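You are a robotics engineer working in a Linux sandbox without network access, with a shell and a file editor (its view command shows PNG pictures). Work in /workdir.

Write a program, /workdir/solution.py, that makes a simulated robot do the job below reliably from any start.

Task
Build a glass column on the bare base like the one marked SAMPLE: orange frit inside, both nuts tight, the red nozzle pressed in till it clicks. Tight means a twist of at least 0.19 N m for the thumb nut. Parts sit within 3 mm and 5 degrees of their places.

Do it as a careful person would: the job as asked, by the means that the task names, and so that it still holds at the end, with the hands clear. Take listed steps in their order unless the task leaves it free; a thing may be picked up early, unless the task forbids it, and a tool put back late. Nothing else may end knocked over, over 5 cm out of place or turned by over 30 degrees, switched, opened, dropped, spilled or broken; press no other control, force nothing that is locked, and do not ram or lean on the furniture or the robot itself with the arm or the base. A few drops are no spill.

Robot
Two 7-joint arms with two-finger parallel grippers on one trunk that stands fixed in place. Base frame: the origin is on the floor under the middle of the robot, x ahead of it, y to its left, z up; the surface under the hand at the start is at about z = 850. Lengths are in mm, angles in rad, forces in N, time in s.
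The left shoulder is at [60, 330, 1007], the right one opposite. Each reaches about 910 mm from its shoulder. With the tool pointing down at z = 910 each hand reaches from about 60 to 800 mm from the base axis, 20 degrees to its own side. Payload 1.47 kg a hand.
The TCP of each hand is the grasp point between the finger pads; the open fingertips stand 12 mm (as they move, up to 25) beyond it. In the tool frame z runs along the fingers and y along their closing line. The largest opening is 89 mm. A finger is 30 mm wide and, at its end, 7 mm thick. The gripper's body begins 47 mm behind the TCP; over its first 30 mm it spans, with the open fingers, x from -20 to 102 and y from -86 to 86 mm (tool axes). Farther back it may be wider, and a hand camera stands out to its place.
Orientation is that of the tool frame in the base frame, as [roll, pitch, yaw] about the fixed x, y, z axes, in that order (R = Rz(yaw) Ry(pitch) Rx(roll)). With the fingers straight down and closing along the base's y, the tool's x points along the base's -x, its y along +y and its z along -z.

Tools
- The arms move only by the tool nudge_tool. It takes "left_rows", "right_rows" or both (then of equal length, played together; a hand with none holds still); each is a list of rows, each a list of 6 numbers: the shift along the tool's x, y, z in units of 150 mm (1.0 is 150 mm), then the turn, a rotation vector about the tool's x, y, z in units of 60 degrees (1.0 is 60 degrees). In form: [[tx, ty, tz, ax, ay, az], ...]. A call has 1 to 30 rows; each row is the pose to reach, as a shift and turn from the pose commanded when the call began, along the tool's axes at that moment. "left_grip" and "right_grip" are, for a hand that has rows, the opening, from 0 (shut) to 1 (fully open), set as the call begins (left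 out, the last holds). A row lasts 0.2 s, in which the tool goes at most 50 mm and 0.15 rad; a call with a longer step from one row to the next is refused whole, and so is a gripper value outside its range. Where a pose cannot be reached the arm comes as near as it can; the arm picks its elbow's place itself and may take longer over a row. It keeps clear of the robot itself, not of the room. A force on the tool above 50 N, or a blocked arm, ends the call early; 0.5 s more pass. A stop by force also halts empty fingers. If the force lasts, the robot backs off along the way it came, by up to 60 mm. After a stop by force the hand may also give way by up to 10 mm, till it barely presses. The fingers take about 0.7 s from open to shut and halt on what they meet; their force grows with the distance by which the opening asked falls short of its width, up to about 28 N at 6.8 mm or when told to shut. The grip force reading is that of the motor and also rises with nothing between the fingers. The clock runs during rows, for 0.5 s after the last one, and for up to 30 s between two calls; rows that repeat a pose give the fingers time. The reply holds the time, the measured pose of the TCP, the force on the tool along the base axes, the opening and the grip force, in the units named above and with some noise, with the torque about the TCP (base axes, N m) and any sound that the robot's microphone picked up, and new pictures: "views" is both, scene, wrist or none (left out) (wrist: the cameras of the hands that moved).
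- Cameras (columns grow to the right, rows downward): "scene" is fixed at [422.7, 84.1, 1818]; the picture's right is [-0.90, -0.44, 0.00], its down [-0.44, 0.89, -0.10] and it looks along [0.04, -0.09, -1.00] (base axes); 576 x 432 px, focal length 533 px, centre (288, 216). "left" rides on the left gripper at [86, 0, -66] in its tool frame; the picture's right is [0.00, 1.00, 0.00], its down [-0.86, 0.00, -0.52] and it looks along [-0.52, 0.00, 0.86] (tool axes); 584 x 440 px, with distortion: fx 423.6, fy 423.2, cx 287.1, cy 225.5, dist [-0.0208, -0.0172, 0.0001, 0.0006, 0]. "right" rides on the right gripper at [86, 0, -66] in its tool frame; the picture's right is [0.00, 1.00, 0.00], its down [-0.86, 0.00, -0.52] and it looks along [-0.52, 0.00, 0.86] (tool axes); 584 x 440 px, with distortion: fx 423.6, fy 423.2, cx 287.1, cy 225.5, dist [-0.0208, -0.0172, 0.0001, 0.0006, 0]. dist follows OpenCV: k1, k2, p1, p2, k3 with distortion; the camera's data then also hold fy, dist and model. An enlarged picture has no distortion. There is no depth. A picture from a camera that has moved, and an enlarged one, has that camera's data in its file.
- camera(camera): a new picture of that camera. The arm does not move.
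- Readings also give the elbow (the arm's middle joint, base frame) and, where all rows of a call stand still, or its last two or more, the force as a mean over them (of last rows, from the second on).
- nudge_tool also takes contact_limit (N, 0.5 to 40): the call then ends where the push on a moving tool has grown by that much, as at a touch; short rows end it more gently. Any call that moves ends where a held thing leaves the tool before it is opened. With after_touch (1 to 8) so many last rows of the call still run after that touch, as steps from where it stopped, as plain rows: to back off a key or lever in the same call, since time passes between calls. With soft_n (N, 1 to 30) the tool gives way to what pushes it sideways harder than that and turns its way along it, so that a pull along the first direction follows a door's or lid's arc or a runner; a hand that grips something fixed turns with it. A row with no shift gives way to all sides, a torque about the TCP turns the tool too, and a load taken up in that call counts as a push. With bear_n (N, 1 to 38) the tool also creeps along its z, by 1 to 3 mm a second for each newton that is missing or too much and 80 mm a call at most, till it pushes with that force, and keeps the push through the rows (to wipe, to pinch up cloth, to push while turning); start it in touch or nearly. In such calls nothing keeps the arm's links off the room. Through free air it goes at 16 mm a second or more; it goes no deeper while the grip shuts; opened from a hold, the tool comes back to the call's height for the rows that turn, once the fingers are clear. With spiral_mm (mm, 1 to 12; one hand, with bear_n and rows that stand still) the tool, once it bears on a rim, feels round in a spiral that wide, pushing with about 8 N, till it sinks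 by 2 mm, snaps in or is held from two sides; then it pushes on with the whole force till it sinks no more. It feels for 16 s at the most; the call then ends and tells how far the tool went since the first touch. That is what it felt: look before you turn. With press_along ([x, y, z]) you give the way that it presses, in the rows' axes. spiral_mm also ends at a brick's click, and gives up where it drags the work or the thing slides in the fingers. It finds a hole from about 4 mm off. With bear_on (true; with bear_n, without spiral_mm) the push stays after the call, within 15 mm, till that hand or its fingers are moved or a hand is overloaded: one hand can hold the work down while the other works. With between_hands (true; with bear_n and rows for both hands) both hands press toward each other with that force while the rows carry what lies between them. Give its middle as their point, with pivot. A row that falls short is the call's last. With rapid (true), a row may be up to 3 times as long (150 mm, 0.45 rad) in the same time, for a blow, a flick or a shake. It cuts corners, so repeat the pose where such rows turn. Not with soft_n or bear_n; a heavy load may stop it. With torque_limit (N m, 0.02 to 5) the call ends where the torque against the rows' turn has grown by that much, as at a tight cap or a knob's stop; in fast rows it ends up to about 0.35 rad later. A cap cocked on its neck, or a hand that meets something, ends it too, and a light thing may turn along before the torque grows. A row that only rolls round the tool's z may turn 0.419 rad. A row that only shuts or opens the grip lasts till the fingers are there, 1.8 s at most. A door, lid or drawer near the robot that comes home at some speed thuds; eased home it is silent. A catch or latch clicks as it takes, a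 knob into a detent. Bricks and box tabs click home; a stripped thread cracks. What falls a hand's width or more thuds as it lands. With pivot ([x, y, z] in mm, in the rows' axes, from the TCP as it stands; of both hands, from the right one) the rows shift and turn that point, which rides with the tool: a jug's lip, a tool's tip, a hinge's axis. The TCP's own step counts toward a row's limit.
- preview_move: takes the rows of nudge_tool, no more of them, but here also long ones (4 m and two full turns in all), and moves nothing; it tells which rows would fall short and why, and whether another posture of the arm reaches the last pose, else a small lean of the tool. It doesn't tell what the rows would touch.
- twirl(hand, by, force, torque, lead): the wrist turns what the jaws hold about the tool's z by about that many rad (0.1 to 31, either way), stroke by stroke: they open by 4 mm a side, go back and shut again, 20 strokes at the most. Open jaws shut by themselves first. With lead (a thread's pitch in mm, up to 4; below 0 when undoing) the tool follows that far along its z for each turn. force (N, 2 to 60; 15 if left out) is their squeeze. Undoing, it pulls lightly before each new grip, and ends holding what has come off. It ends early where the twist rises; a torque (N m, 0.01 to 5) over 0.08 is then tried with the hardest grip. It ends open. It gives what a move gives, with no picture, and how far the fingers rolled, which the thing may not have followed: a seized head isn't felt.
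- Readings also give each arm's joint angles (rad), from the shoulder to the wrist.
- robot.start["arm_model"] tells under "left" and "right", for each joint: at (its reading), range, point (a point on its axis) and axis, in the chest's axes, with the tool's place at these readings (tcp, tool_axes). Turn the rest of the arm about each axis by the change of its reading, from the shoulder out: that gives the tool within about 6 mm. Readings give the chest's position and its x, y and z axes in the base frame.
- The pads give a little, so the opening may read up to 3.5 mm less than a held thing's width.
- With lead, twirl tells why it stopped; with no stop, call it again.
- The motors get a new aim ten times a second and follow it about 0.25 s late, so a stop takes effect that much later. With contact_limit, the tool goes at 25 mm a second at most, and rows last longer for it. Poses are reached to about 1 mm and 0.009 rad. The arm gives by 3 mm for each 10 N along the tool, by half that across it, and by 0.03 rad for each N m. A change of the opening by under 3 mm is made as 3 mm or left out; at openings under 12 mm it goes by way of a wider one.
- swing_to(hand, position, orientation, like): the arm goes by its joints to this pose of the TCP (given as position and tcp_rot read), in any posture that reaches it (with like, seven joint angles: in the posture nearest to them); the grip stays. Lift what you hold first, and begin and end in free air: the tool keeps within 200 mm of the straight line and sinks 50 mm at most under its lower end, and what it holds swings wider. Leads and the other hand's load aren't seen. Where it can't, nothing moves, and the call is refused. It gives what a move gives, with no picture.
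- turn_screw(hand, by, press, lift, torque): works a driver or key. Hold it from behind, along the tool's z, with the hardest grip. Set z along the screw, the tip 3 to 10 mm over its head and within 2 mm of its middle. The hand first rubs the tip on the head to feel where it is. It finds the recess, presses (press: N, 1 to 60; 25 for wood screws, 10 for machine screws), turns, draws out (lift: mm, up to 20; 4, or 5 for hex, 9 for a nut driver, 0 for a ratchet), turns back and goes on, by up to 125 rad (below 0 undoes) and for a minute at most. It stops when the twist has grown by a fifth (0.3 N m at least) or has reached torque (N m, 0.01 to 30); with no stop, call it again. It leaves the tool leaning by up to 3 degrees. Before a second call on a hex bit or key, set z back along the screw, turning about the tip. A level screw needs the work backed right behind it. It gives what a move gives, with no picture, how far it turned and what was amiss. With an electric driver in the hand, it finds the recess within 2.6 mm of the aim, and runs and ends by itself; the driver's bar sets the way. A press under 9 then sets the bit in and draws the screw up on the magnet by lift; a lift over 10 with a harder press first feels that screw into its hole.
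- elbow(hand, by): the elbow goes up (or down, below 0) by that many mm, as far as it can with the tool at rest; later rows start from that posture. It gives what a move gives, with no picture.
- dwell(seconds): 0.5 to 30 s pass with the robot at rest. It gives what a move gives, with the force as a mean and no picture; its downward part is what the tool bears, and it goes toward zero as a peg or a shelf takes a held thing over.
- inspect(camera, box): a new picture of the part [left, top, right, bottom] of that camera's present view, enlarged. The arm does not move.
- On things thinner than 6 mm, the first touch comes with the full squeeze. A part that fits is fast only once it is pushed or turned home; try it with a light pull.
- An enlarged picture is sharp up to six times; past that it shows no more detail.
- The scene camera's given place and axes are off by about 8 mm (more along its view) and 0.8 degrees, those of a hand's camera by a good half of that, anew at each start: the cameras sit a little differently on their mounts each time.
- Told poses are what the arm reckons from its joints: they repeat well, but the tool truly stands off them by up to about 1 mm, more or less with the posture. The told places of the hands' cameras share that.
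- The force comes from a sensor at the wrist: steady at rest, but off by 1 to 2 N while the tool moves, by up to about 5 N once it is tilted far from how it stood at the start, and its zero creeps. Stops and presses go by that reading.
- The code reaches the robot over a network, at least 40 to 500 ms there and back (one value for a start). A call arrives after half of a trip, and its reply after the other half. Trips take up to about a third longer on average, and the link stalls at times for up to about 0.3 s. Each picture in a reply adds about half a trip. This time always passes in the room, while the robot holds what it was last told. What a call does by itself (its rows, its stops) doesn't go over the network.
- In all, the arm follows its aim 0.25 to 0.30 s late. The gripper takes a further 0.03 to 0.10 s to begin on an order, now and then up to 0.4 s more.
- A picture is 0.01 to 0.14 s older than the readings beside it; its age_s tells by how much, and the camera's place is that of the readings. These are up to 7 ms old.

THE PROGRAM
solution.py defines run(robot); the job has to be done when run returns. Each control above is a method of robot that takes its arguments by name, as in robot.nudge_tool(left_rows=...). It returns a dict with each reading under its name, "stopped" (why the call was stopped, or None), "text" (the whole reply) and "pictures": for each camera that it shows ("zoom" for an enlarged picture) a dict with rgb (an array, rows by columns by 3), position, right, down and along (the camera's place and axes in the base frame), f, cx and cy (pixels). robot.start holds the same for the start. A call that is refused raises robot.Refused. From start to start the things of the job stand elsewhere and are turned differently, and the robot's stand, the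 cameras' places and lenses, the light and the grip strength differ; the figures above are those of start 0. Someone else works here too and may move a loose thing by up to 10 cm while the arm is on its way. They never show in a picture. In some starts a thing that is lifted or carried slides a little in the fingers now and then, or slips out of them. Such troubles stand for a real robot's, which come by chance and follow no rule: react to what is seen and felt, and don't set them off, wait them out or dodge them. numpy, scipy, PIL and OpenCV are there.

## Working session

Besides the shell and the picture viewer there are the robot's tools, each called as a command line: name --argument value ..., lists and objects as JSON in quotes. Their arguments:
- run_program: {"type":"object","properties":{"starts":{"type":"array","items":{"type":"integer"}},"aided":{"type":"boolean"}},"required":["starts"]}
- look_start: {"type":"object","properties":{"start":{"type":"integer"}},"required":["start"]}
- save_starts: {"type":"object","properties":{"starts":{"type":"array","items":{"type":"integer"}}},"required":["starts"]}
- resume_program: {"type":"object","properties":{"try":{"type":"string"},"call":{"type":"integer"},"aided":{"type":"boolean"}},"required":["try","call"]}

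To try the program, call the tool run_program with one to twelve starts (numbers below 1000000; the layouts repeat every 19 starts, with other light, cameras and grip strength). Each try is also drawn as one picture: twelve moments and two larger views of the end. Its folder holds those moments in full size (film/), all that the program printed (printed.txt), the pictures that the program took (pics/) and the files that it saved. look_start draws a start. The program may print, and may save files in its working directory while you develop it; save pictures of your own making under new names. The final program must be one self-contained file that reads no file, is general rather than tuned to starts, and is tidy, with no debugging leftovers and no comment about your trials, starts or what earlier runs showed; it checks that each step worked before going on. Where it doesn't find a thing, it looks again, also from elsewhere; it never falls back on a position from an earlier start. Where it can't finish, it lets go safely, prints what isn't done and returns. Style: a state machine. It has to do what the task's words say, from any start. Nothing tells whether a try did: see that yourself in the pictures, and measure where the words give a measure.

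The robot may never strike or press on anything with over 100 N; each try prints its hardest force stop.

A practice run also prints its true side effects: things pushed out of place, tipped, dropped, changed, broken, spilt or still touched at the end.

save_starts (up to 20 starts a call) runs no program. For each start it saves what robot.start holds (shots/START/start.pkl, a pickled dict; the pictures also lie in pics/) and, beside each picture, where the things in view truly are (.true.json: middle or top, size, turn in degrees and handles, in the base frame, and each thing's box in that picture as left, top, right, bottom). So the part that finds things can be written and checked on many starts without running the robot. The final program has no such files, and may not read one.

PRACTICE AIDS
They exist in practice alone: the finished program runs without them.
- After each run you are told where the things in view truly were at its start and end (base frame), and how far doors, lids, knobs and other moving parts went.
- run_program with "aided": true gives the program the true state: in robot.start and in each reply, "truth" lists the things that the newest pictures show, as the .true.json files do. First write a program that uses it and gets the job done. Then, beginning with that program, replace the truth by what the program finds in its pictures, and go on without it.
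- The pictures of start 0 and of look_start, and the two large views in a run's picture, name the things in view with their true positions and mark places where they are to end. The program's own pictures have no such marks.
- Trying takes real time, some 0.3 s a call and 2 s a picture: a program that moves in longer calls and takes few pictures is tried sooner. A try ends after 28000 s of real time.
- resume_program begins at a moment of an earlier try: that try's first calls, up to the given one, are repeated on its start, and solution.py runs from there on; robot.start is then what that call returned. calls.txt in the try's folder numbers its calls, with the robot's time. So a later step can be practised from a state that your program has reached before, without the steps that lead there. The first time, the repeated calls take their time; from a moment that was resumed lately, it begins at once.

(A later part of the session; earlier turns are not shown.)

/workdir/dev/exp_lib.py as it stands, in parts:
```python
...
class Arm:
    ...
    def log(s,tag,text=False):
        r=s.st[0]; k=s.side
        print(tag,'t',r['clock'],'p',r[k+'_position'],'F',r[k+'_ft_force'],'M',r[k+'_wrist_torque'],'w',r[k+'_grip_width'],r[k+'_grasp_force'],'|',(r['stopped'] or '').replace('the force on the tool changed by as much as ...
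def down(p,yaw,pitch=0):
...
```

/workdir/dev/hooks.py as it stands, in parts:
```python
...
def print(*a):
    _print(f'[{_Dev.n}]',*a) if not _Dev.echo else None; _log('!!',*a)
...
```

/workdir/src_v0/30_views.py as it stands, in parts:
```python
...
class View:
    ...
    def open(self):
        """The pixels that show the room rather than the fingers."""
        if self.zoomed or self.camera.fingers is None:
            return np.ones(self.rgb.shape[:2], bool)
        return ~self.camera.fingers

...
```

run_program --starts '[3,9]' --aided true

```text
start 3: the program ran to its end; ended at 6189 s after 1940 calls; force stops 0; side effects: none; picture: runs/023_start3/film.png
truly, at the start (base frame, mm): column base middle [495.0, -111.0, 927.0], turned -144.0 degrees; outlet block middle [391.0, -271.0, 866.0], turned -103.0 degrees; seal ring middle [544.0, -10.0, 854.0], turned 58.0 degrees; column tube middle [377.0, 217.0, 892.0], turned 143.0 degrees; frit middle [387.0, -73.0, 858.0], turned -52.0 degrees; inlet block middle [314.0, -43.0, 862.0], turned 29.0 degrees; thumb nut middle [552.0, 218.0, 858.0], turned -156.0 degrees; thumb nut middle [346.0, 73.0, 858.0], turned 45.0 degrees; inlet nozzle middle [503.0, -220.0, 865.0], turned 53.0 degrees; column parts board middle [487.0, 84.0, 858.0], turned -83.0 degrees; tube cap middle [650.0, 300.0, 964.0], turned 175.0 degrees; beaker middle [660.0, -20.0, 898.0], turned -90.0 degrees; beaker middle [680.0, 80.0, 886.0], turned -90.0 degrees; tube cap middle [650.0, 342.0, 964.0], turned 175.0 degrees; sample tube middle [650.0, 300.0, 910.0], turned 175.0 degrees; tube rack middle [650.0, 300.0, 877.0], turned -90.0 degrees
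truly, at the end (base frame, mm): column base middle [517.0, -121.0, 927.0], turned 89.0 degrees; outlet block middle [517.0, -121.0, 880.0], turned 90.0 degrees; seal ring middle [517.0, -122.0, 884.0], turned -24.0 degrees; column tube middle [517.0, -122.0, 930.0], turned -25.0 degrees; frit middle [517.0, -123.0, 904.0], turned 142.0 degrees; inlet block middle [517.0, -121.0, 977.0], turned -92.0 degrees; thumb nut middle [518.0, -87.0, 996.0], turned -34.0 degrees; thumb nut middle [517.0, -155.0, 999.0], turned 177.0 degrees; inlet nozzle middle [503.0, -220.0, 865.0], turned 53.0 degrees
truly, parts that move: dial turns from 0 (shut) to 355 (open) degrees: 0 at the start, 0 to 0 on the way, 0 at the end; lab cleaner bottle trigger turns from 0 (shut) to 20 (open) degrees: -0 at the start, -0 to -0 on the way, -0 at the end; heater dial turns from 0 (shut) to 140 (open) degrees: 0 at the start, 0 to 0 on the way, 0 at the end; heater switch turns from 0 (shut) to 24 (open) degrees: -0 at the start, -0 to -0 on the way, -0 at the end
[212] INSERT: the base is not where it was
[251] INSERT: the base is not where it was
[290] INSERT: the base is not where it was
[1939] CHECK: the base is not where it was
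[1940] Not fitted: thumb nut, nozzle.
real 6907 cpu 210

start 9: the program ran to its end; ended at 1711 s after 569 calls; force stops 0; side effects: none; picture: runs/023_start9/film.png
truly, at the start (base frame, mm): column base middle [457.0, -212.0, 927.0], turned -76.0 degrees; outlet block middle [404.0, -343.0, 866.0], turned -124.0 degrees; seal ring middle [605.0, 219.0, 854.0], turned -99.0 degrees; column tube middle [567.0, -139.0, 892.0], turned -138.0 degrees; frit middle [595.0, 16.0, 858.0], turned 52.0 degrees; inlet block middle [381.0, 140.0, 862.0], turned 98.0 degrees; thumb nut middle [323.0, -194.0, 858.0], turned -139.0 degrees; thumb nut middle [461.0, -47.0, 858.0], turned 85.0 degrees; inlet nozzle middle [536.0, 2.0, 865.0], turned 172.0 degrees; column parts board middle [500.0, 115.0, 858.0], turned -90.0 degrees; beaker middle [710.0, -20.0, 898.0], turned -90.0 degrees; tube cap middle [700.0, 300.0, 964.0], turned 175.0 degrees; beaker middle [730.0, 80.0, 886.0], turned -90.0 degrees; tube cap middle [700.0, 342.0, 964.0], turned 175.0 degrees; sample tube middle [700.0, 300.0, 910.0], turned 175.0 degrees; tube rack middle [700.0, 300.0, 877.0], turned -90.0 degrees
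truly, at the end (base frame, mm): column base middle [449.0, -214.0, 927.0], turned -89.0 degrees; outlet block middle [449.0, -214.0, 880.0], turned 91.0 degrees; seal ring middle [450.0, -214.0, 884.0], turned -111.0 degrees; column tube middle [450.0, -213.0, 930.0], turned -106.0 degrees; frit middle [449.0, -214.0, 904.0], turned 17.0 degrees; inlet block middle [449.0, -214.0, 977.0], turned 90.0 degrees; thumb nut middle [449.0, -180.0, 999.0], turned 23.0 degrees; thumb nut middle [450.0, -248.0, 996.0], turned 10.0 degrees; inlet nozzle middle [536.0, 2.0, 865.0], turned 172.0 degrees
truly, parts that move: dial turns from 0 (shut) to 355 (open) degrees: 0 at the start, 0 to 0 on the way, 0 at the end; lab cleaner bottle trigger turns from 0 (shut) to 20 (open) degrees: -0 at the start, -0 to -0 on the way, -0 at the end; heater dial turns from 0 (shut) to 140 (open) degrees: 0 at the start, 0 to 0 on the way, 0 at the end; heater switch turns from 0 (shut) to 24 (open) degrees: -0 at the start, -0 to -0 on the way, -0 at the end
[83] PICK: the left hand was stopped in row 1 (left hand): the held thing left the tool; the commanded pose is now the measured one
[92] INSERT: the base is not where it was
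[359] CHECK: the base is not where it was
[394] PLAN: there is no safe way to move the thumb nut
[428] SEARCH: the thumb nut is nowhere to be seen
[463] SEARCH: the thumb nut is nowhere to be seen
[498] SEARCH: the thumb nut is nowhere to be seen
[532] PLAN: there is no safe way to move the thumb nut
[568] SEARCH: the thumb nut is nowhere to be seen
[569] Not fitted: thumb nut, nozzle.
real 1528 cpu 134
```

```bash
cd /workdir; grep -v '   \. ' runs/023_start3/log.txt | cut -c1-200 | head -175
```

```text
  0     0 SURVEY 0
 38    82  base 6 base [ 494.1 -113.   856.2] tilt 0.0 s 0.52 yaw 35.8 err [-0.9 -2.  -0.8] ttilt 0
 38    82  base 6 base [ 494.3 -112.6  856.3] tilt 0.0 s 0.50 yaw 35.7 err [-0.7 -1.6 -0.7] ttilt 0
 38    82  stock level 849.0 edge 245.0 | base [ 494.3 -112.6  856.3] tilt 0.0 s 0.50 | parts board [485.6  85.7 856.5] tilt 0.0 s 0.67 | outlet block [ 389.6 -272.4  866.6] tilt 0.0 s 0.50 | seal rin
 38    82 PLAN 0
 38    82  plan right outlet block direct pitch 0 [ 0.  -0.  12.6]
 38    82 PICK 0
 41   120  part outlet block [ 390.1 -272.5  865.7] tilt 0.0 s 0.61 raw 0.61 err [-0.9 -1.5 -0.3] ttilt 0
 43   128  part outlet block [ 390.4 -272.7  865.9] tilt 0.0 s 0.70 raw 0.70 err [-0.6 -1.7 -0.1] ttilt 0
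 48   139  hand outlet block [ 0.3  0.1 12.8] moved [-0.   0.1 -0.4] pitch -1.3 s 0.64 err [-0.4 -1.3  0.8] ttilt 0
 48   139 PLAN 0
 48   139  plan right outlet block direct pitch 1 [ 0.3  0.1 12.8]
 48   139 INSERT 0
 52   146  hand outlet block [ 0.2  0.1 12.8] moved [-0.1  0.   0. ] pitch 0.0 s 0.67 err [-0.4 -2.2  0.2] ttilt 1
 52   146  base 2 base [ 494.8 -112.8  855.7] tilt 0.0 s 0.46 yaw -144.3 err [-0.2 -1.8 -1.3] ttilt 0
 55   151  hand outlet block [ 0.2  0.1 12.8] moved [ 0.1 -0.  -0. ] pitch 0.0 s 0.66 err [-0.4 -1.6  0.2] ttilt 1
 55   151  base 3 base [ 494.4 -113.   855.6] tilt 0.0 s 0.44 yaw -144.3 err [-0.6 -2.  -1.4] ttilt 0
 61   167 CHECK 0
 66   175  base 2 base [ 495.  -113.4  855.1] tilt 0.1 s 0.39 yaw -144.5 err [ 0.  -2.4 -1.9] ttilt 0
 66   175  check outlet block [ 494.5 -113.8  878.6] tilt 0.0 s 0.47 off [ 0.7 -0.   0.5] err [-0.5 -2.8 -1.4] ttilt 0
 66   175 PLAN 1
 66   175  plan left seal ring direct pitch 48 [-13.4   0.   22.8]
 66   175 PICK 1
 70   189  part seal ring [542.8  -9.8 851.5] tilt 0.0 s 0.74 raw 0.74 err [-1.2  0.2 -2.5] ttilt 0
 72   196  part seal ring [543.1  -9.7 852.9] tilt 0.0 s 0.72 raw 0.72 err [-0.9  0.3 -1.1] ttilt 0
 80   208  hand seal ring [-14.5  -0.1  24.5] moved [ 0.  -0.1  0. ] pitch -0.1 s 0.70 err [-1.3  0.1 -2.7] ttilt 1
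 80   208 PLAN 1
 80   208  plan left seal ring direct pitch 48 [-14.5  -0.1  24.5]
 80   208 INSERT 1
 84   216  hand seal ring [-14.5  -0.2  24.5] moved [-0.  -0.1 -0. ] pitch 0.0 s 0.67 err [-1.3 -0.  -3.9] ttilt 1
 84   216  base 2 base [ 493.1 -111.   855.7] tilt 0.0 s 0.61 yaw -144.3 err [-1.9  0.  -1.3] ttilt 0
 87   226  hand seal ring [-14.5  -0.2  24.6] moved [-0.   0.   0.1] pitch -0.1 s 0.69 err [-1.3  0.2 -2.2] ttilt 1
 87   226  base 3 base [ 493.6 -110.9  856.6] tilt 0.0 s 0.50 yaw -144.2 err [-1.4  0.1 -0.4] ttilt 0
 96   242 CHECK 1
101   256  base 2 base [ 493.9 -113.4  856.7] tilt 0.0 s 0.45 yaw -144.5 err [-1.1 -2.4 -0.3] ttilt 0
101   256  check seal ring [ 494.1 -113.3  883.8] tilt 0.0 s 0.61 off [-0.2  0.1  0.1] err [ 0.1 -1.3 -0.2] ttilt 0
101   256 PLAN 2
101   256  plan right glass tube direct pitch 0 [-0.   0.  39.9]
101   256 PICK 2
104   263  part glass tube [376.7 215.5 891.9] tilt 0.0 s 0.36 raw 0.36 err [-0.3 -1.5 -0.1] ttilt 0
106   268  part glass tube [376.7 215.3 891.3] tilt 0.0 s 0.45 raw 0.45 err [-0.3 -1.7 -0.7] ttilt 0
114   281  hand glass tube [ 0.1 -0.1 40. ] moved [ 0.1 -0.1 -0.2] pitch 0.0 s 0.46 err [ 0.3 -1.6 -0.5] ttilt 0
114   281 PLAN 2
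114   281  plan right glass tube direct pitch -0 [ 0.1 -0.1 40. ]
114   281 INSERT 2
118   290  hand glass tube [-0.  -0.2 40. ] moved [-0.2 -0.1 -0. ] pitch 0.1 s 0.47 err [-0.7 -2.4 -0.8] ttilt 0
118   290  base 2 base [ 493.5 -113.2  856. ] tilt 0.0 s 0.50 yaw -144.0 err [-1.5 -2.2 -1. ] ttilt 0
121   299  hand glass tube [ 0.1 -0.  39.9] moved [ 0.1  0.1 -0. ] pitch -0.5 s 0.47 err [-0.2 -2.2 -0.4] ttilt 0
121   299  base 3 base [ 493.6 -113.3  856. ] tilt 0.0 s 0.49 yaw -143.9 err [-1.4 -2.3 -1. ] ttilt 0
127   310 CHECK 2
132   318  base 2 base [ 493.5 -112.8  856.3] tilt 0.0 s 0.47 yaw -143.2 err [-1.5 -1.8 -0.7] ttilt 0
132   318  check glass tube [ 493.7 -112.8  929.5] tilt 0.0 s 0.40 off [-0.2  0.1 -0.4] err [-1.3 -1.8 -0.5] ttilt 0
132   318 PLAN 3
132   318  plan right frit direct pitch 0 [-0.   0.  23.5]
132   318 PICK 3
135   326  part frit [386.7 -74.7 857.9] tilt 0.0 s 0.59 raw 0.59 err [-0.3 -1.7 -0.1] ttilt 0
137   333  part frit [387.  -74.9 857.7] tilt 0.0 s 0.81 raw 0.81 err [-0.  -1.9 -0.3] ttilt 0
144   344  hand frit [-0.6  0.  23.1] moved [-0.5  0.   0.1] pitch 0.1 s 0.65 err [-0.2 -2.1 -0.6] ttilt 0
144   344 PLAN 3
144   344  plan right frit direct pitch -0 [-0.6  0.  23.1]
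144   344 INSERT 3
148   350  hand frit [-0.8  0.  23.3] moved [-0.2  0.   0.2] pitch 0.1 s 0.62 err [-0.2 -2.3 -0.8] ttilt 0
148   350  base 2 base [ 494.  -113.1  856.6] tilt 0.0 s 0.48 yaw -143.8 err [-1.  -2.1 -0.4] ttilt 0
151   356  hand frit [-0.9  0.  23.4] moved [-0.1  0.   0.2] pitch -0.0 s 0.65 err [-0.7 -2.2 -0.9] ttilt 0
151   356  base 3 base [ 494.  -113.1  856.5] tilt 0.0 s 0.48 yaw -143.8 err [-1.  -2.1 -0.5] ttilt 0
159   368 CHECK 3
164   376  base 2 base [ 493.6 -113.1  856.5] tilt 0.0 s 0.46 yaw -143.2 err [-1.4 -2.1 -0.5] ttilt 0
164   376  check frit [ 494.5 -113.   905.5] tilt 0.0 s 0.49 off [-0.8  0.4  2. ] err [ 0.5 -2.   1.5] ttilt 0
164   376 PLAN 4
164   376  plan right inlet block direct pitch 0 [-0.   0.  23.6]
164   376 PICK 4
167   382  part inlet block [313.8 -44.4 860.7] tilt 0.0 s 0.67 raw 0.67 err [-0.2 -1.4 -1.3] ttilt 0
169   389  part inlet block [314.3 -44.3 861.5] tilt 0.0 s 0.70 raw 0.70 err [ 0.3 -1.3 -0.5] ttilt 0
177   402  hand inlet block [-0.4  0.  22.8] moved [-0.2  0.  -0.4] pitch -1.4 s 0.80 err [-0.  -2.1  0.2] ttilt 0
177   402 PLAN 4
177   402  plan right inlet block direct pitch 1 [-0.4  0.  22.8]
177   402 INSERT 4
181   409  hand inlet block [-0.4  0.  22.7] moved [ 0.  0. -0.] pitch -0.1 s 0.73 err [-0.3 -2.1 -0. ] ttilt 1
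181   409  base 2 base [ 493.9 -113.2  856. ] tilt 0.0 s 0.40 yaw -144.3 err [-1.1 -2.2 -1. ] ttilt 0
184   414  hand inlet block [-0.5  0.  22.8] moved [-0.1  0.   0. ] pitch -0.0 s 0.72 err [-0.3 -2.4 -0.3] ttilt 1
184   414  base 3 base [ 493.9 -113.2  855.9] tilt 0.0 s 0.40 yaw -144.4 err [-1.1 -2.2 -1.1] ttilt 0
192   433 CHECK 4
197   441  base 2 base [ 494.1 -114.1  856.2] tilt 0.0 s 0.43 yaw -144.6 err [-0.9 -2.1 -0.8] ttilt 0
197   441  check inlet block [ 494.1 -114.1  975.8] tilt 0.0 s 0.58 off [-0.   0.  -0.4] err [ 0.1 -2.1 -1.2] ttilt 0
197   441 PLAN 5
197   441  plan left thumb nut direct pitch 48 [-12.3   0.   21.9]
197   441 PICK 5
201   453  part thumb nut [550.8 219.1 857. ] tilt 0.0 s 0.75 raw 0.75 err [-1.2  1.1 -1. ] ttilt 0
203   461  part thumb nut [551.3 218.9 858.4] tilt 0.0 s 0.62 raw 0.62 err [-0.7  0.9  0.4] ttilt 0
208   470  hand thumb nut [-10.5   0.   20.4] moved [ 2.   0.  -2.1] pitch -4.7 s 0.80 err [-1.1  1.4  3.4] ttilt 1
208   470 PLAN 5
208   470  plan left thumb nut direct pitch 53 [-10.5   0.   20.4]
208   470 INSERT 5
212   478  hand thumb nut [-10.4   0.   20.4] moved [ 0.1 -0.  -0. ] pitch 0.5 s 0.79 err [-1.8  1.2  3.9] ttilt 5
212   478  base 2 base [ 494.  -111.5  856.1] tilt 0.0 s 0.00 yaw -144.5 err [-1.   0.5 -0.9] ttilt 0
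212   478 !! INSERT: the base is not where it was
212   478 RECOVER 5
213   480  hand thumb nut [-10.3   0.   20.3] moved [ 0.1  0.  -0. ] pitch 0.2 s 0.74 err [-1.8  1.2  4. ] ttilt 5
213   480 PLAN 5
213   480 SEARCH 5
246   550  base 6 base [ 493.9 -113.3  856.8] tilt 0.0 s 0.49 yaw 35.0 err [-1.1 -1.3 -0.2] ttilt 0
246   550  stock level 849.0 edge 245.0 | base [ 493.9 -113.3  856.8] tilt 0.0 s 0.49 | parts board [486.5  85.4 856.7] tilt 0.0 s 0.59 | thumb nut [345.7  73.9 858.1] tilt 0.0 s 0.52 | thumb nut [344
246   550 PLAN 5
246   550  plan left thumb nut direct pitch 52 [-10.3   0.   20.3]
246   550 INSERT 5
251   576  hand thumb nut [-10.4  -0.   20.2] moved [-0.1 -0.  -0.1] pitch 0.2 s 0.76 err [-0.7  1.5  4. ] ttilt 4
251   576  base 2 base [ 494.8 -111.2  856.2] tilt 0.0 s 0.00 yaw -144.4 err [-0.2  0.8 -0.8] ttilt 0
251   576 !! INSERT: the base is not where it was
251   576 RECOVER 5
252   578  hand thumb nut [-10.4  -0.   20.2] moved [ 0. -0. -0.] pitch 0.0 s 0.75 err [-0.7  1.6  4. ] ttilt 4
252   578 PLAN 5
252   578 SEARCH 5
285   649  base 6 base [ 493.9 -113.6  856.7] tilt 0.0 s 0.44 yaw 34.7 err [-1.1 -1.6 -0.3] ttilt 0
285   649  stock level 849.0 edge 245.0 | base [ 493.9 -113.6  856.7] tilt 0.0 s 0.44 | parts board [486.2  85.8 857.5] tilt 0.0 s 0.67 | thumb nut [345.3  74.  858.9] tilt 0.0 s 0.58 | thumb nut [542
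285   649 PLAN 5
285   649  plan left thumb nut direct pitch 52 [-10.4  -0.   20.2]
285   649 INSERT 5
290   674  hand thumb nut [-10.6  -0.1  20.1] moved [-0.2 -0.  -0.1] pitch -0.0 s 0.77 err [-1.3  0.7  4.4] ttilt 4
290   674  base 2 base [ 494.6 -111.2  856.2] tilt 0.0 s 0.00 yaw -144.5 err [-0.4  0.8 -0.8] ttilt 0
290   674 !! INSERT: the base is not where it was
290   674 RECOVER 5
291   675  hand thumb nut [-10.6  -0.1  20.1] moved [-0.1 -0.   0. ] pitch -0.1 s 0.78 err [-1.3  0.8  4.4] ttilt 4
291   675 PLAN 5
291   675 SEARCH 5
324   746  base 6 base [ 493.9 -114.5  856.9] tilt 0.1 s 0.61 yaw 35.0 err [-1.1 -2.5 -0.1] ttilt 0
324   746  stock level 849.0 edge 245.0 | base [ 493.9 -114.5  856.9] tilt 0.1 s 0.61 | parts board [486.9  82.3 858.2] tilt 0.0 s 0.70 | thumb nut [345.1  73.2 856.2] tilt 0.0 s 0.60 | thumb nut [542
324   746 PLAN 5
324   746  plan left thumb nut direct pitch 52 [-10.6  -0.1  20.1]
324   746 INSERT 5
329   772  hand thumb nut [-10.8  -0.   20. ] moved [-0.2  0.  -0.1] pitch -0.0 s 0.80 err [-0.6  0.7  4. ] ttilt 3
329   772  base 2 base [ 493.8 -111.5  856.3] tilt 0.0 s 0.42 yaw 34.8 err [-1.2  0.5 -0.7] ttilt 0
332   777  hand thumb nut [-10.8  -0.   20.1] moved [ 0.  -0.   0.1] pitch -0.1 s 0.78 err [-1.   1.1  3.8] ttilt 3
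332   777  base 3 base [ 494.9 -110.9  856.3] tilt 0.1 s 0.39 yaw 35.2 err [-0.1  1.1 -0.7] ttilt 0
342   808 CHECK 5
347   822  base 2 base [ 494.  -115.4  856.1] tilt 0.0 s 0.45 yaw 35.5 err [ 0.  -3.4 -0.9] ttilt 0
347   822  check thumb nut [ 466.2 -134.2 1003.1] tilt 0.0 s 0.72 off [-0.6  0.9  1.3] err [-0.8 -2.2  0.1] ttilt 0
347   822 SCREW 5
360   950 CHECK 5
365   958  base 2 base [ 492.5 -113.9  856.1] tilt 0.0 s 0.47 yaw 35.2 err [-1.5 -1.9 -0.9] ttilt 0
365   958  check thumb nut [ 465.8 -133.8  998.6] tilt 0.0 s 0.67 off [-0.2 -0.9 -3.2] err [-0.2 -1.8  0.6] ttilt 0
365   958 SCREW 5
370  1007 CHECK 5
375  1015  base 2 base [ 492.4 -113.5  856.2] tilt 0.0 s 0.42 yaw 35.3 err [-0.6 -1.5 -0.8] ttilt 0
375  1015  check thumb nut [ 465.3 -133.5  996. ] tilt 0.0 s 0.62 off [-0.6 -0.6 -5.9] err [ 0.3 -1.5 -0. ] ttilt 0
375  1015 PLAN 6
375  1015 SEARCH 6
409  1091  base 6 base [ 492.8 -113.8  857. ] tilt 0.0 s 0.45 yaw 34.7 err [-0.2 -1.8 -0. ] ttilt 0
409  1091  stock level 849.0 edge 245.0 | base [ 492.8 -113.8  857. ] tilt 0.0 s 0.45 | parts board [486.4  85.5 856.8] tilt 0.0 s 0.62 | thumb nut [345.4  73.9 857.6] tilt 0.0 s 0.59 | nozzle [ 502. 
409  1091 PLAN 6
409  1091  plan right thumb nut direct pitch 0 [-0.   0.  20.9]
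409  1091 PICK 6
412  1109  part thumb nut [345.9  71.5 858.3] tilt 0.0 s 0.70 raw 0.70 err [-0.1 -1.5  0.3] ttilt 0
414  1116  part thumb nut [346.3  71.4 858.2] tilt 0.0 s 0.70 raw 0.70 err [ 0.3 -1.6  0.2] ttilt 0
421  1128  hand thumb nut [-0.2  0.  20.6] moved [ 0.2  0.  -0.2] pitch 0.6 s 0.74 err [ 0.3 -1.7 -0.2] ttilt 1
421  1128 PLAN 6
421  1128  plan right thumb nut direct pitch -1 [-0.2  0.  20.6]
421  1128 INSERT 6
425  1135  hand thumb nut [-0.1  0.  20.4] moved [ 0.1 -0.  -0.2] pitch 0.6 s 0.71 err [-0.1 -1.7  0.3] ttilt 1
425  1135  base 2 base [ 492.6 -114.3  855.8] tilt 0.0 s 0.39 yaw 34.8 err [-0.4 -2.3 -1.2] ttilt 0
428  1140  hand thumb nut [ 0.1  0.  20.2] moved [ 0.2  0.  -0.2] pitch 0.2 s 0.72 err [ 0.8 -1.4  0.5] ttilt 2
428  1140  base 3 base [ 492.5 -114.1  855.9] tilt 0.0 s 0.41 yaw 35.0 err [-0.5 -2.1 -1.1] ttilt 0
437  1155 CHECK 6
442  1164  base 2 base [ 492.4 -113.9  856.3] tilt 0.0 s 0.44 yaw 35.5 err [-0.6 -1.9 -0.7] ttilt 0
442  1164  check thumb nut [ 521.1  -95.5 1003.7] tilt 0.0 s 0.64 off [ 1.1 -1.6  1.6] err [ 0.1 -2.5  0.7] ttilt 0
442  1164 SCREW 6
448  1250 CHECK 6
453  1258  base 2 base [ 492.5 -113.7  856.3] tilt 0.0 s 0.46 yaw 35.1 err [-1.5 -1.7 -0.7] ttilt 0
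453  1258  check thumb nut [ 521.3  -95.5 1001.5] tilt 0.0 s 0.59 off [ 1.2 -1.6 -0.4] err [-0.7 -2.5  1.5] ttilt 0
453  1258 SCREW 6
462  1362 CHECK 6
467  1371  base 2 base [ 492.6 -114.1  856.1] tilt 0.0 s 0.47 yaw 33.4 err [-1.4 -1.1 -0.9] ttilt 0
467  1371  check thumb nut [ 521.7  -96.4 1000. ] tilt 0.0 s 0.64 off [ 1.1 -1.2 -1.8] err [-0.3 -2.4 -0. ] ttilt 0
467  1371 SCREW 6
472  1409 CHECK 6
477  1417  base 2 base [ 493.3 -114.3  856. ] tilt 0.0 s 0.43 yaw 32.8 err [-0.7 -1.3 -1. ] ttilt 0
```

```bash
cd /workdir && cat > dev/lg.py <<'EOF'
"""lg.py RUN from to [all]"""
import sys,glob
for l in open(glob.glob(f'/workdir/runs/{sys.argv[1]}/log.txt')[0]):
    w=l.split()
    if w and w[0].isdigit() and int(sys.argv[2])<=int(w[0])<=int(sys.argv[3]) and (len(sys.argv)>4 or w[2]!='.'):
        print(' '.join(w).replace('nudge ','').replace("'contact_limit'",'cl').replace('the force on the tool changed by as much as was asked','TOUCH').replace("'",'')[:260])
EOF
python3 dev/lg.py 023_start3 55 61 a; python3 dev/lg.py 023_start3 87 95 a;  python3 dev/lg.py 023_start3 203 208 a; python3 dev/lg.py 023_start3 332 370 a;  python3 dev/lg.py 023_start3 443 462 a
```

```text
55 151 . r 1 {views: wrist} p [494.0, -111.9, 1039.7] F [-0.1, 0.2, -0.4] Mz -0.01 w 32.0 19.5
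55 151 hand outlet block [ 0.2 0.1 12.8] moved [ 0.1 -0. -0. ] pitch 0.0 s 0.66 err [-0.4 -1.6 0.2] ttilt 1
55 151 base 3 base [ 494.4 -113. 855.6] tilt 0.0 s 0.44 yaw -144.3 err [-0.6 -2. -1.4] ttilt 0
56 153 . r 1 {cl: 5} p [493.8, -112.5, 1035.4] F [-0.2, 0.0, -0.3] Mz -0.01 w 32.0 18.9
57 155 . r 6 {cl: 3.0} p [493.5, -112.0, 1026.8] F [0.1, -0.1, 0.1] Mz -0.01 w 32.0 19.7
58 162 . r 30 {cl: 4} p [493.8, -112.0, 929.3] F [0.0, 0.0, -0.3] Mz 0.0 w 32.0 19.6
59 163 . r 1 {right_grip: 0.52} p [493.7, -112.0, 929.4] F [0.1, 0.1, 0.4] Mz 0.0 w 46.3 0.0
60 165 . r 4 {cl: 5} p [493.3, -111.9, 964.7] F [-0.1, 0.1, -0.1] Mz -0.01 w 46.3 0.0
61 167 . r 7 p [493.7, -111.6, 1047.3] F [0.3, 0.1, -0.3] Mz -0.01 w 46.3 0.0
61 167 CHECK 0
87 226 . l 1 {views: wrist} p [488.6, -104.5, 932.8] F [0.1, -0.2, -0.2] Mz 0.0 w 25.5 3.8
87 226 hand seal ring [-14.5 -0.2 24.6] moved [-0. 0. 0.1] pitch -0.1 s 0.69 err [-1.3 0.2 -2.2] ttilt 1
87 226 base 3 base [ 493.6 -110.9 856.6] tilt 0.0 s 0.50 yaw -144.2 err [-1.4 0.1 -0.4] ttilt 0
88 228 . l 1 {cl: 5} p [489.9, -104.6, 928.6] F [0.1, 0.1, -0.3] Mz -0.02 w 25.5 3.8
89 229 . l 1 {cl: 5} p [489.9, -104.2, 929.1] F [0.2, 0.1, -0.1] Mz -0.02 w 25.5 3.5
90 230 . l 1 {cl: 5} p [489.7, -104.4, 928.5] F [0.3, -0.1, -0.1] Mz -0.02 w 25.5 3.6
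91 232 . l 6 {cl: 3.0} p [489.4, -104.0, 922.4] F [0.5, 0.0, -0.1] Mz -0.01 w 25.5 4.0 row 6 (left hand): TOUCH
92 234 . l 9 {cl: 4} p [489.6, -104.6, 921.1] F [0.2, 0.0, -0.8] Mz -0.01 w 25.5 3.5 row 4 (left hand): TOUCH
93 235 . l 4 {bear_n: 6, spiral_mm: 2} p [489.1, -105.1, 917.0] F [0.0, 0.0, -0.3] Mz -0.01 w 26.0 3.5 row 4 (left hand): the held thing left the tool {the left tool went since the f: [-0.2, 0.1, -3.3]}
94 236 . l 1 {left_grip: 0.36} p [489.2, -105.1, 917.3] F [0.0, 0.0, -0.1] Mz -0.01 w 32.0 0.1
95 239 . l 4 {cl: 5} p [489.2, -104.6, 952.7] F [0.2, -0.3, -0.5] Mz -0.01 w 32.0 0.1
203 461 . l 1 {views: wrist} p [545.1, 221.1, 915.5] F [-0.1, -0.3, -0.5] Mz 0.03 w 38.7 0.0
203 461 part thumb nut [551.3 218.9 858.4] tilt 0.0 s 0.62 raw 0.62 err [-0.7 0.9 0.4] ttilt 0
204 462 . l 2 {cl: 5} p [544.9, 221.0, 896.4] F [-0.2, 0.0, -0.3] Mz 0.0 w 38.7 0.1
205 465 . l 11 {cl: 3.0} p [544.4, 221.3, 881.7] F [-0.2, -0.1, -0.5] Mz 0.01 w 38.7 0.0
206 467 . l 1 {left_grip: 0.18} p [544.5, 221.4, 881.8] F [-0.1, -0.1, -0.6] Mz 0.01 w 24.7 22.4
207 469 . l 4 {cl: 5} p [544.4, 221.4, 916.9] F [0.0, -0.1, -0.6] Mz 0.0 w 24.7 22.2
208 470 . l 1 {views: wrist} p [544.4, 221.4, 916.8] F [0.1, -0.3, -0.6] Mz 0.02 w 24.7 22.4
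208 470 hand thumb nut [-10.5 0. 20.4] moved [ 2. 0. -2.1] pitch -4.7 s 0.80 err [-1.1 1.4 3.4] ttilt 1
208 470 PLAN 5
208 470 plan left thumb nut direct pitch 53 [-10.5 0. 20.4]
208 470 INSERT 5
332 777 . l 1 {views: wrist} p [463.0, -123.6, 1040.7] F [0.0, -0.6, -0.6] Mz 0.05 w 24.7 23.0
332 777 hand thumb nut [-10.8 -0. 20.1] moved [ 0. -0. 0.1] pitch -0.1 s 0.78 err [-1. 1.1 3.8] ttilt 3
332 777 base 3 base [ 494.9 -110.9 856.3] tilt 0.1 s 0.39 yaw 35.2 err [-0.1 1.1 -0.7] ttilt 0
333 779 . l 1 {cl: 5} p [462.3, -122.3, 1036.0] F [-1.9, -1.7, 1.6] Mz 0.02 w 24.7 22.6
334 780 . l 1 {cl: 5} p [462.3, -122.1, 1036.0] F [-3.6, -1.4, 3.3] Mz 0.02 w 24.7 23.1
335 781 . l 1 {cl: 5} p [462.8, -122.5, 1036.0] F [-5.8, 0.4, 4.4] Mz -0.03 w 24.7 22.2
336 782 . l 1 {cl: 5} p [462.7, -122.4, 1035.9] F [-6.4, -0.4, 4.3] Mz -0.01 w 24.7 22.3
337 783 . l 6 {cl: 3.0} p [462.4, -122.8, 1035.4] F [-1.1, -1.5, -1.2] Mz 0.02 w 24.7 22.6 row 4 (left hand): TOUCH
338 802 . l 4 {bear_n: 6, spiral_mm: 3} p [461.3, -122.4, 1025.6] F [-3.8, -4.5, 5.4] Mz -0.01 w 23.7 24.7 {the left tool went since the f: [-1.0, 1.0, -0.8]}
339 803 . l 5 {cl: 4} p [461.3, -122.4, 1025.7] F [-1.1, -4.3, 0.0] Mz 0.03 w 23.1 24.2 row 4 (left hand): TOUCH
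340 804 . l 2 p [461.3, -122.5, 1025.7] F [-4.3, -1.2, 1.2] Mz 0.02 w 23.1 24.3
341 806 . l 1 {left_grip: 0.44} p [461.4, -122.4, 1025.7] F [-0.1, -0.4, -0.5] Mz 0.04 w 38.5 0.1
342 808 . l 4 {cl: 5} p [463.4, -122.5, 1059.2] F [0.1, -0.5, -0.9] Mz 0.04 w 38.5 0.1
342 808 CHECK 5
343 813 . l 21 p [199.6, 479.2, 1152.0] F [-0.5, -0.4, -0.4] Mz 0.01 w 38.5 0.0
344 818 . r 17 p [500.3, -81.3, 1113.4] F [-0.3, 0.4, -0.1] Mz 0.0 w 88.9 0.0
345 819 . r 1 {views: wrist} p [500.0, -81.5, 1113.8] F [-0.3, 0.4, 0.2] Mz 0.0 w 88.9 0.2
346 821 . r 7 p [480.9, -84.6, 1114.6] F [-0.1, 0.4, 0.5] Mz 0.0 w 88.9 0.2
347 822 . r 1 {views: wrist} p [481.0, -84.7, 1114.4] F [-0.1, 0.4, 0.4] Mz 0.0 w 88.9 0.0
347 822 base 2 base [ 494. -115.4 856.1] tilt 0.0 s 0.45 yaw 35.5 err [ 0. -3.4 -0.9] ttilt 0
347 822 check thumb nut [ 466.2 -134.2 1003.1] tilt 0.0 s 0.72 off [-0.6 0.9 1.3] err [-0.8 -2.2 0.1] ttilt 0
347 822 SCREW 5
348 824 . r 5 p [466.1, -134.4, 1035.8] F [-0.2, 0.4, 0.0] Mz 0.0 w 88.9 0.0
349 826 . r 1 {right_grip: 0.4} p [466.2, -134.2, 1035.9] F [-0.2, 0.5, -0.1] Mz -0.01 w 35.6 0.0
350 827 . r 2 {cl: 5} p [467.3, -133.3, 1025.2] F [-0.2, 0.2, 0.5] Mz 0.0 w 35.6 0.1
351 828 . r 1 {cl: 5} p [466.1, -134.1, 1024.4] F [-0.2, 0.2, 0.1] Mz -0.01 w 35.6 0.1
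352 829 . r 1 {cl: 5} p [467.4, -133.5, 1025.4] F [-0.5, 0.6, 0.1] Mz -0.01 w 35.6 0.0
353 830 . r 1 {cl: 5} p [465.6, -133.9, 1023.8] F [-0.2, 0.5, 0.3] Mz 0.0 w 35.6 0.1
354 831 . r 1 {cl: 5} p [466.9, -133.1, 1025.0] F [-0.4, 0.5, 0.2] Mz 0.0 w 35.6 0.0
355 892 . twirl r 0 {by: 17.0, lead: 1.0} p [465.9, -131.8, 1025.2] F [-0.3, 0.1, 0.3] Mz 0.0 w 37.7 0.2 {fingers rolled: 17.0, strokes: 7}
356 895 . r 12 p [466.3, -134.0, 1048.0] F [-0.4, 0.0, 0.3] Mz 0.0 w 37.7 0.0
357 896 . r 1 {right_grip: 0.4} p [466.2, -134.0, 1048.1] F [-0.4, 0.1, 0.3] Mz 0.0 w 37.7 0.1
358 898 . r 3 {cl: 5} p [466.4, -133.5, 1022.2] F [-0.1, 0.4, 0.2] Mz 0.01 w 37.7 0.1
359 948 . twirl r 0 {by: 15.67, lead: 1.0} p [465.9, -132.2, 1019.6] F [-0.4, 0.6, 0.6] Mz 0.0 w 35.1 0.1 {fingers rolled: 15.673, strokes: 6}
360 950 . r 3 p [465.8, -132.6, 1048.8] F [-0.1, 0.2, 0.4] Mz 0.0 w 35.1 0.1
360 950 CHECK 5
361 952 . r 6 p [512.9, -136.0, 1114.3] F [-0.2, 0.2, 0.0] Mz 0.0 w 35.1 0.1
362 953 . r 1 {right_grip: 1.0} p [512.7, -136.0, 1114.1] F [-0.2, -0.1, 0.1] Mz -0.01 w 88.9 0.2
363 954 . r 1 {views: wrist} p [512.7, -136.0, 1114.1] F [-0.3, -0.1, 0.1] Mz -0.01 w 88.9 0.1
364 956 . r 7 p [521.9, -117.9, 1113.7] F [-0.4, 0.4, 0.2] Mz 0.0 w 88.9 0.1
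365 958 . r 1 {views: wrist} p [521.9, -118.1, 1113.8] F [-0.3, 0.5, 0.2] Mz 0.0 w 88.9 0.1
365 958 base 2 base [ 492.5 -113.9 856.1] tilt 0.0 s 0.47 yaw 35.2 err [-1.5 -1.9 -0.9] ttilt 0
365 958 check thumb nut [ 465.8 -133.8 998.6] tilt 0.0 s 0.67 off [-0.2 -0.9 -3.2] err [-0.2 -1.8 0.6] ttilt 0
365 958 SCREW 5
366 962 . r 16 p [466.1, -131.8, 1035.5] F [-0.3, 0.5, 0.3] Mz -0.01 w 88.9 0.0
367 964 . r 1 {right_grip: 0.4} p [466.2, -131.7, 1035.5] F [-0.2, 0.4, 0.2] Mz 0.0 w 35.6 0.0
368 965 . r 2 {cl: 5} p [466.2, -132.0, 1020.0] F [-0.5, 0.1, 0.0] Mz 0.0 w 35.6 0.0
369 1006 . twirl r 0 {by: 12.69, lead: 1.0} p [465.2, -132.1, 1017.9] F [-0.2, 0.4, 0.3] Mz -0.01 w 35.1 0.0 {fingers rolled: 12.689, strokes: 5}
370 1007 . r 3 p [465.4, -132.0, 1047.7] F [-0.1, 0.1, 0.2] Mz 0.0 w 35.1 0.0
370 1007 CHECK 5
443 1169 . r 16 p [520.3, -94.0, 1036.0] F [0.0, 0.3, 0.2] Mz -0.01 w 88.9 0.1
444 1170 . r 1 {right_grip: 0.4} p [520.3, -94.0, 1035.7] F [0.1, 0.4, 0.3] Mz -0.01 w 35.6 0.3
445 1172 . r 2 {cl: 5} p [521.9, -94.3, 1025.3] F [-0.3, 0.2, 0.3] Mz 0.0 w 35.6 0.1
446 1173 . r 1 {cl: 5} p [520.9, -93.9, 1025.7] F [-0.3, 0.1, 0.3] Mz 0.0 w 35.6 0.0
447 1248 . twirl r 0 {by: 17.0, lead: 1.0} p [521.9, -93.6, 1023.3] F [-0.2, 0.3, 0.0] Mz -0.02 w 37.2 0.1 oo hard, or the strokes slip, at about 0.30 N m {fingers rolled: 14.382, strokes: 10}
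448 1250 . r 3 p [521.7, -93.8, 1048.3] F [-0.3, 0.4, 0.0] Mz -0.01 w 37.2 0.1
448 1250 CHECK 6
449 1252 . r 8 p [510.8, -134.1, 1113.8] F [0.1, 0.3, 0.1] Mz -0.01 w 37.2 0.1
450 1254 . r 1 {right_grip: 1.0} p [510.8, -133.9, 1113.6] F [0.2, 0.4, 0.0] Mz -0.01 w 88.9 0.0
451 1255 . r 1 {views: wrist} p [510.8, -133.9, 1113.6] F [0.2, 0.4, 0.0] Mz -0.01 w 88.9 0.0
452 1257 . r 7 p [520.8, -116.9, 1114.2] F [-0.5, 0.5, -0.1] Mz -0.01 w 88.9 0.1
453 1258 . r 1 {views: wrist} p [520.9, -117.0, 1114.2] F [-0.4, 0.5, -0.1] Mz -0.01 w 88.9 0.0
453 1258 base 2 base [ 492.5 -113.7 856.3] tilt 0.0 s 0.46 yaw 35.1 err [-1.5 -1.7 -0.7] ttilt 0
453 1258 check thumb nut [ 521.3 -95.5 1001.5] tilt 0.0 s 0.59 off [ 1.2 -1.6 -0.4] err [-0.7 -2.5 1.5] ttilt 0
453 1258 SCREW 6
454 1263 . r 16 p [520.8, -93.9, 1035.9] F [-0.1, 0.4, -0.1] Mz -0.01 w 88.9 0.0
455 1264 . r 1 {right_grip: 0.4} p [520.7, -93.7, 1036.4] F [-0.2, 0.3, 0.1] Mz -0.02 w 36.4 0.1
456 1266 . r 2 {cl: 5} p [520.8, -94.6, 1022.9] F [0.0, 0.2, 0.0] Mz -0.01 w 36.4 0.1
457 1267 . r 1 {cl: 5} p [520.8, -93.3, 1023.1] F [0.2, 0.5, 0.0] Mz -0.01 w 36.4 0.1
458 1268 . r 1 {cl: 5} p [521.5, -94.8, 1023.1] F [0.0, 0.4, 0.1] Mz -0.01 w 36.4 0.0
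459 1269 . r 1 {cl: 5} p [521.0, -93.4, 1023.2] F [0.0, 0.5, 0.2] Mz -0.02 w 36.4 0.0
460 1270 . r 1 {cl: 5} p [520.6, -94.6, 1023.1] F [-0.2, 0.5, -0.1] Mz -0.01 w 36.4 0.0
461 1361 . twirl r 0 {by: 17.0, lead: 1.0} p [522.6, -94.9, 1022.1] F [0.1, 0.4, -0.2] Mz 0.0 w 36.9 0.0 oo hard, or the strokes slip, at about 0.51 N m {fingers rolled: 15.08, strokes: 11}
462 1362 . r 3 p [522.2, -94.9, 1047.9] F [0.1, 0.5, -0.1] Mz -0.01 w 36.9 0.1
462 1362 CHECK 6
```

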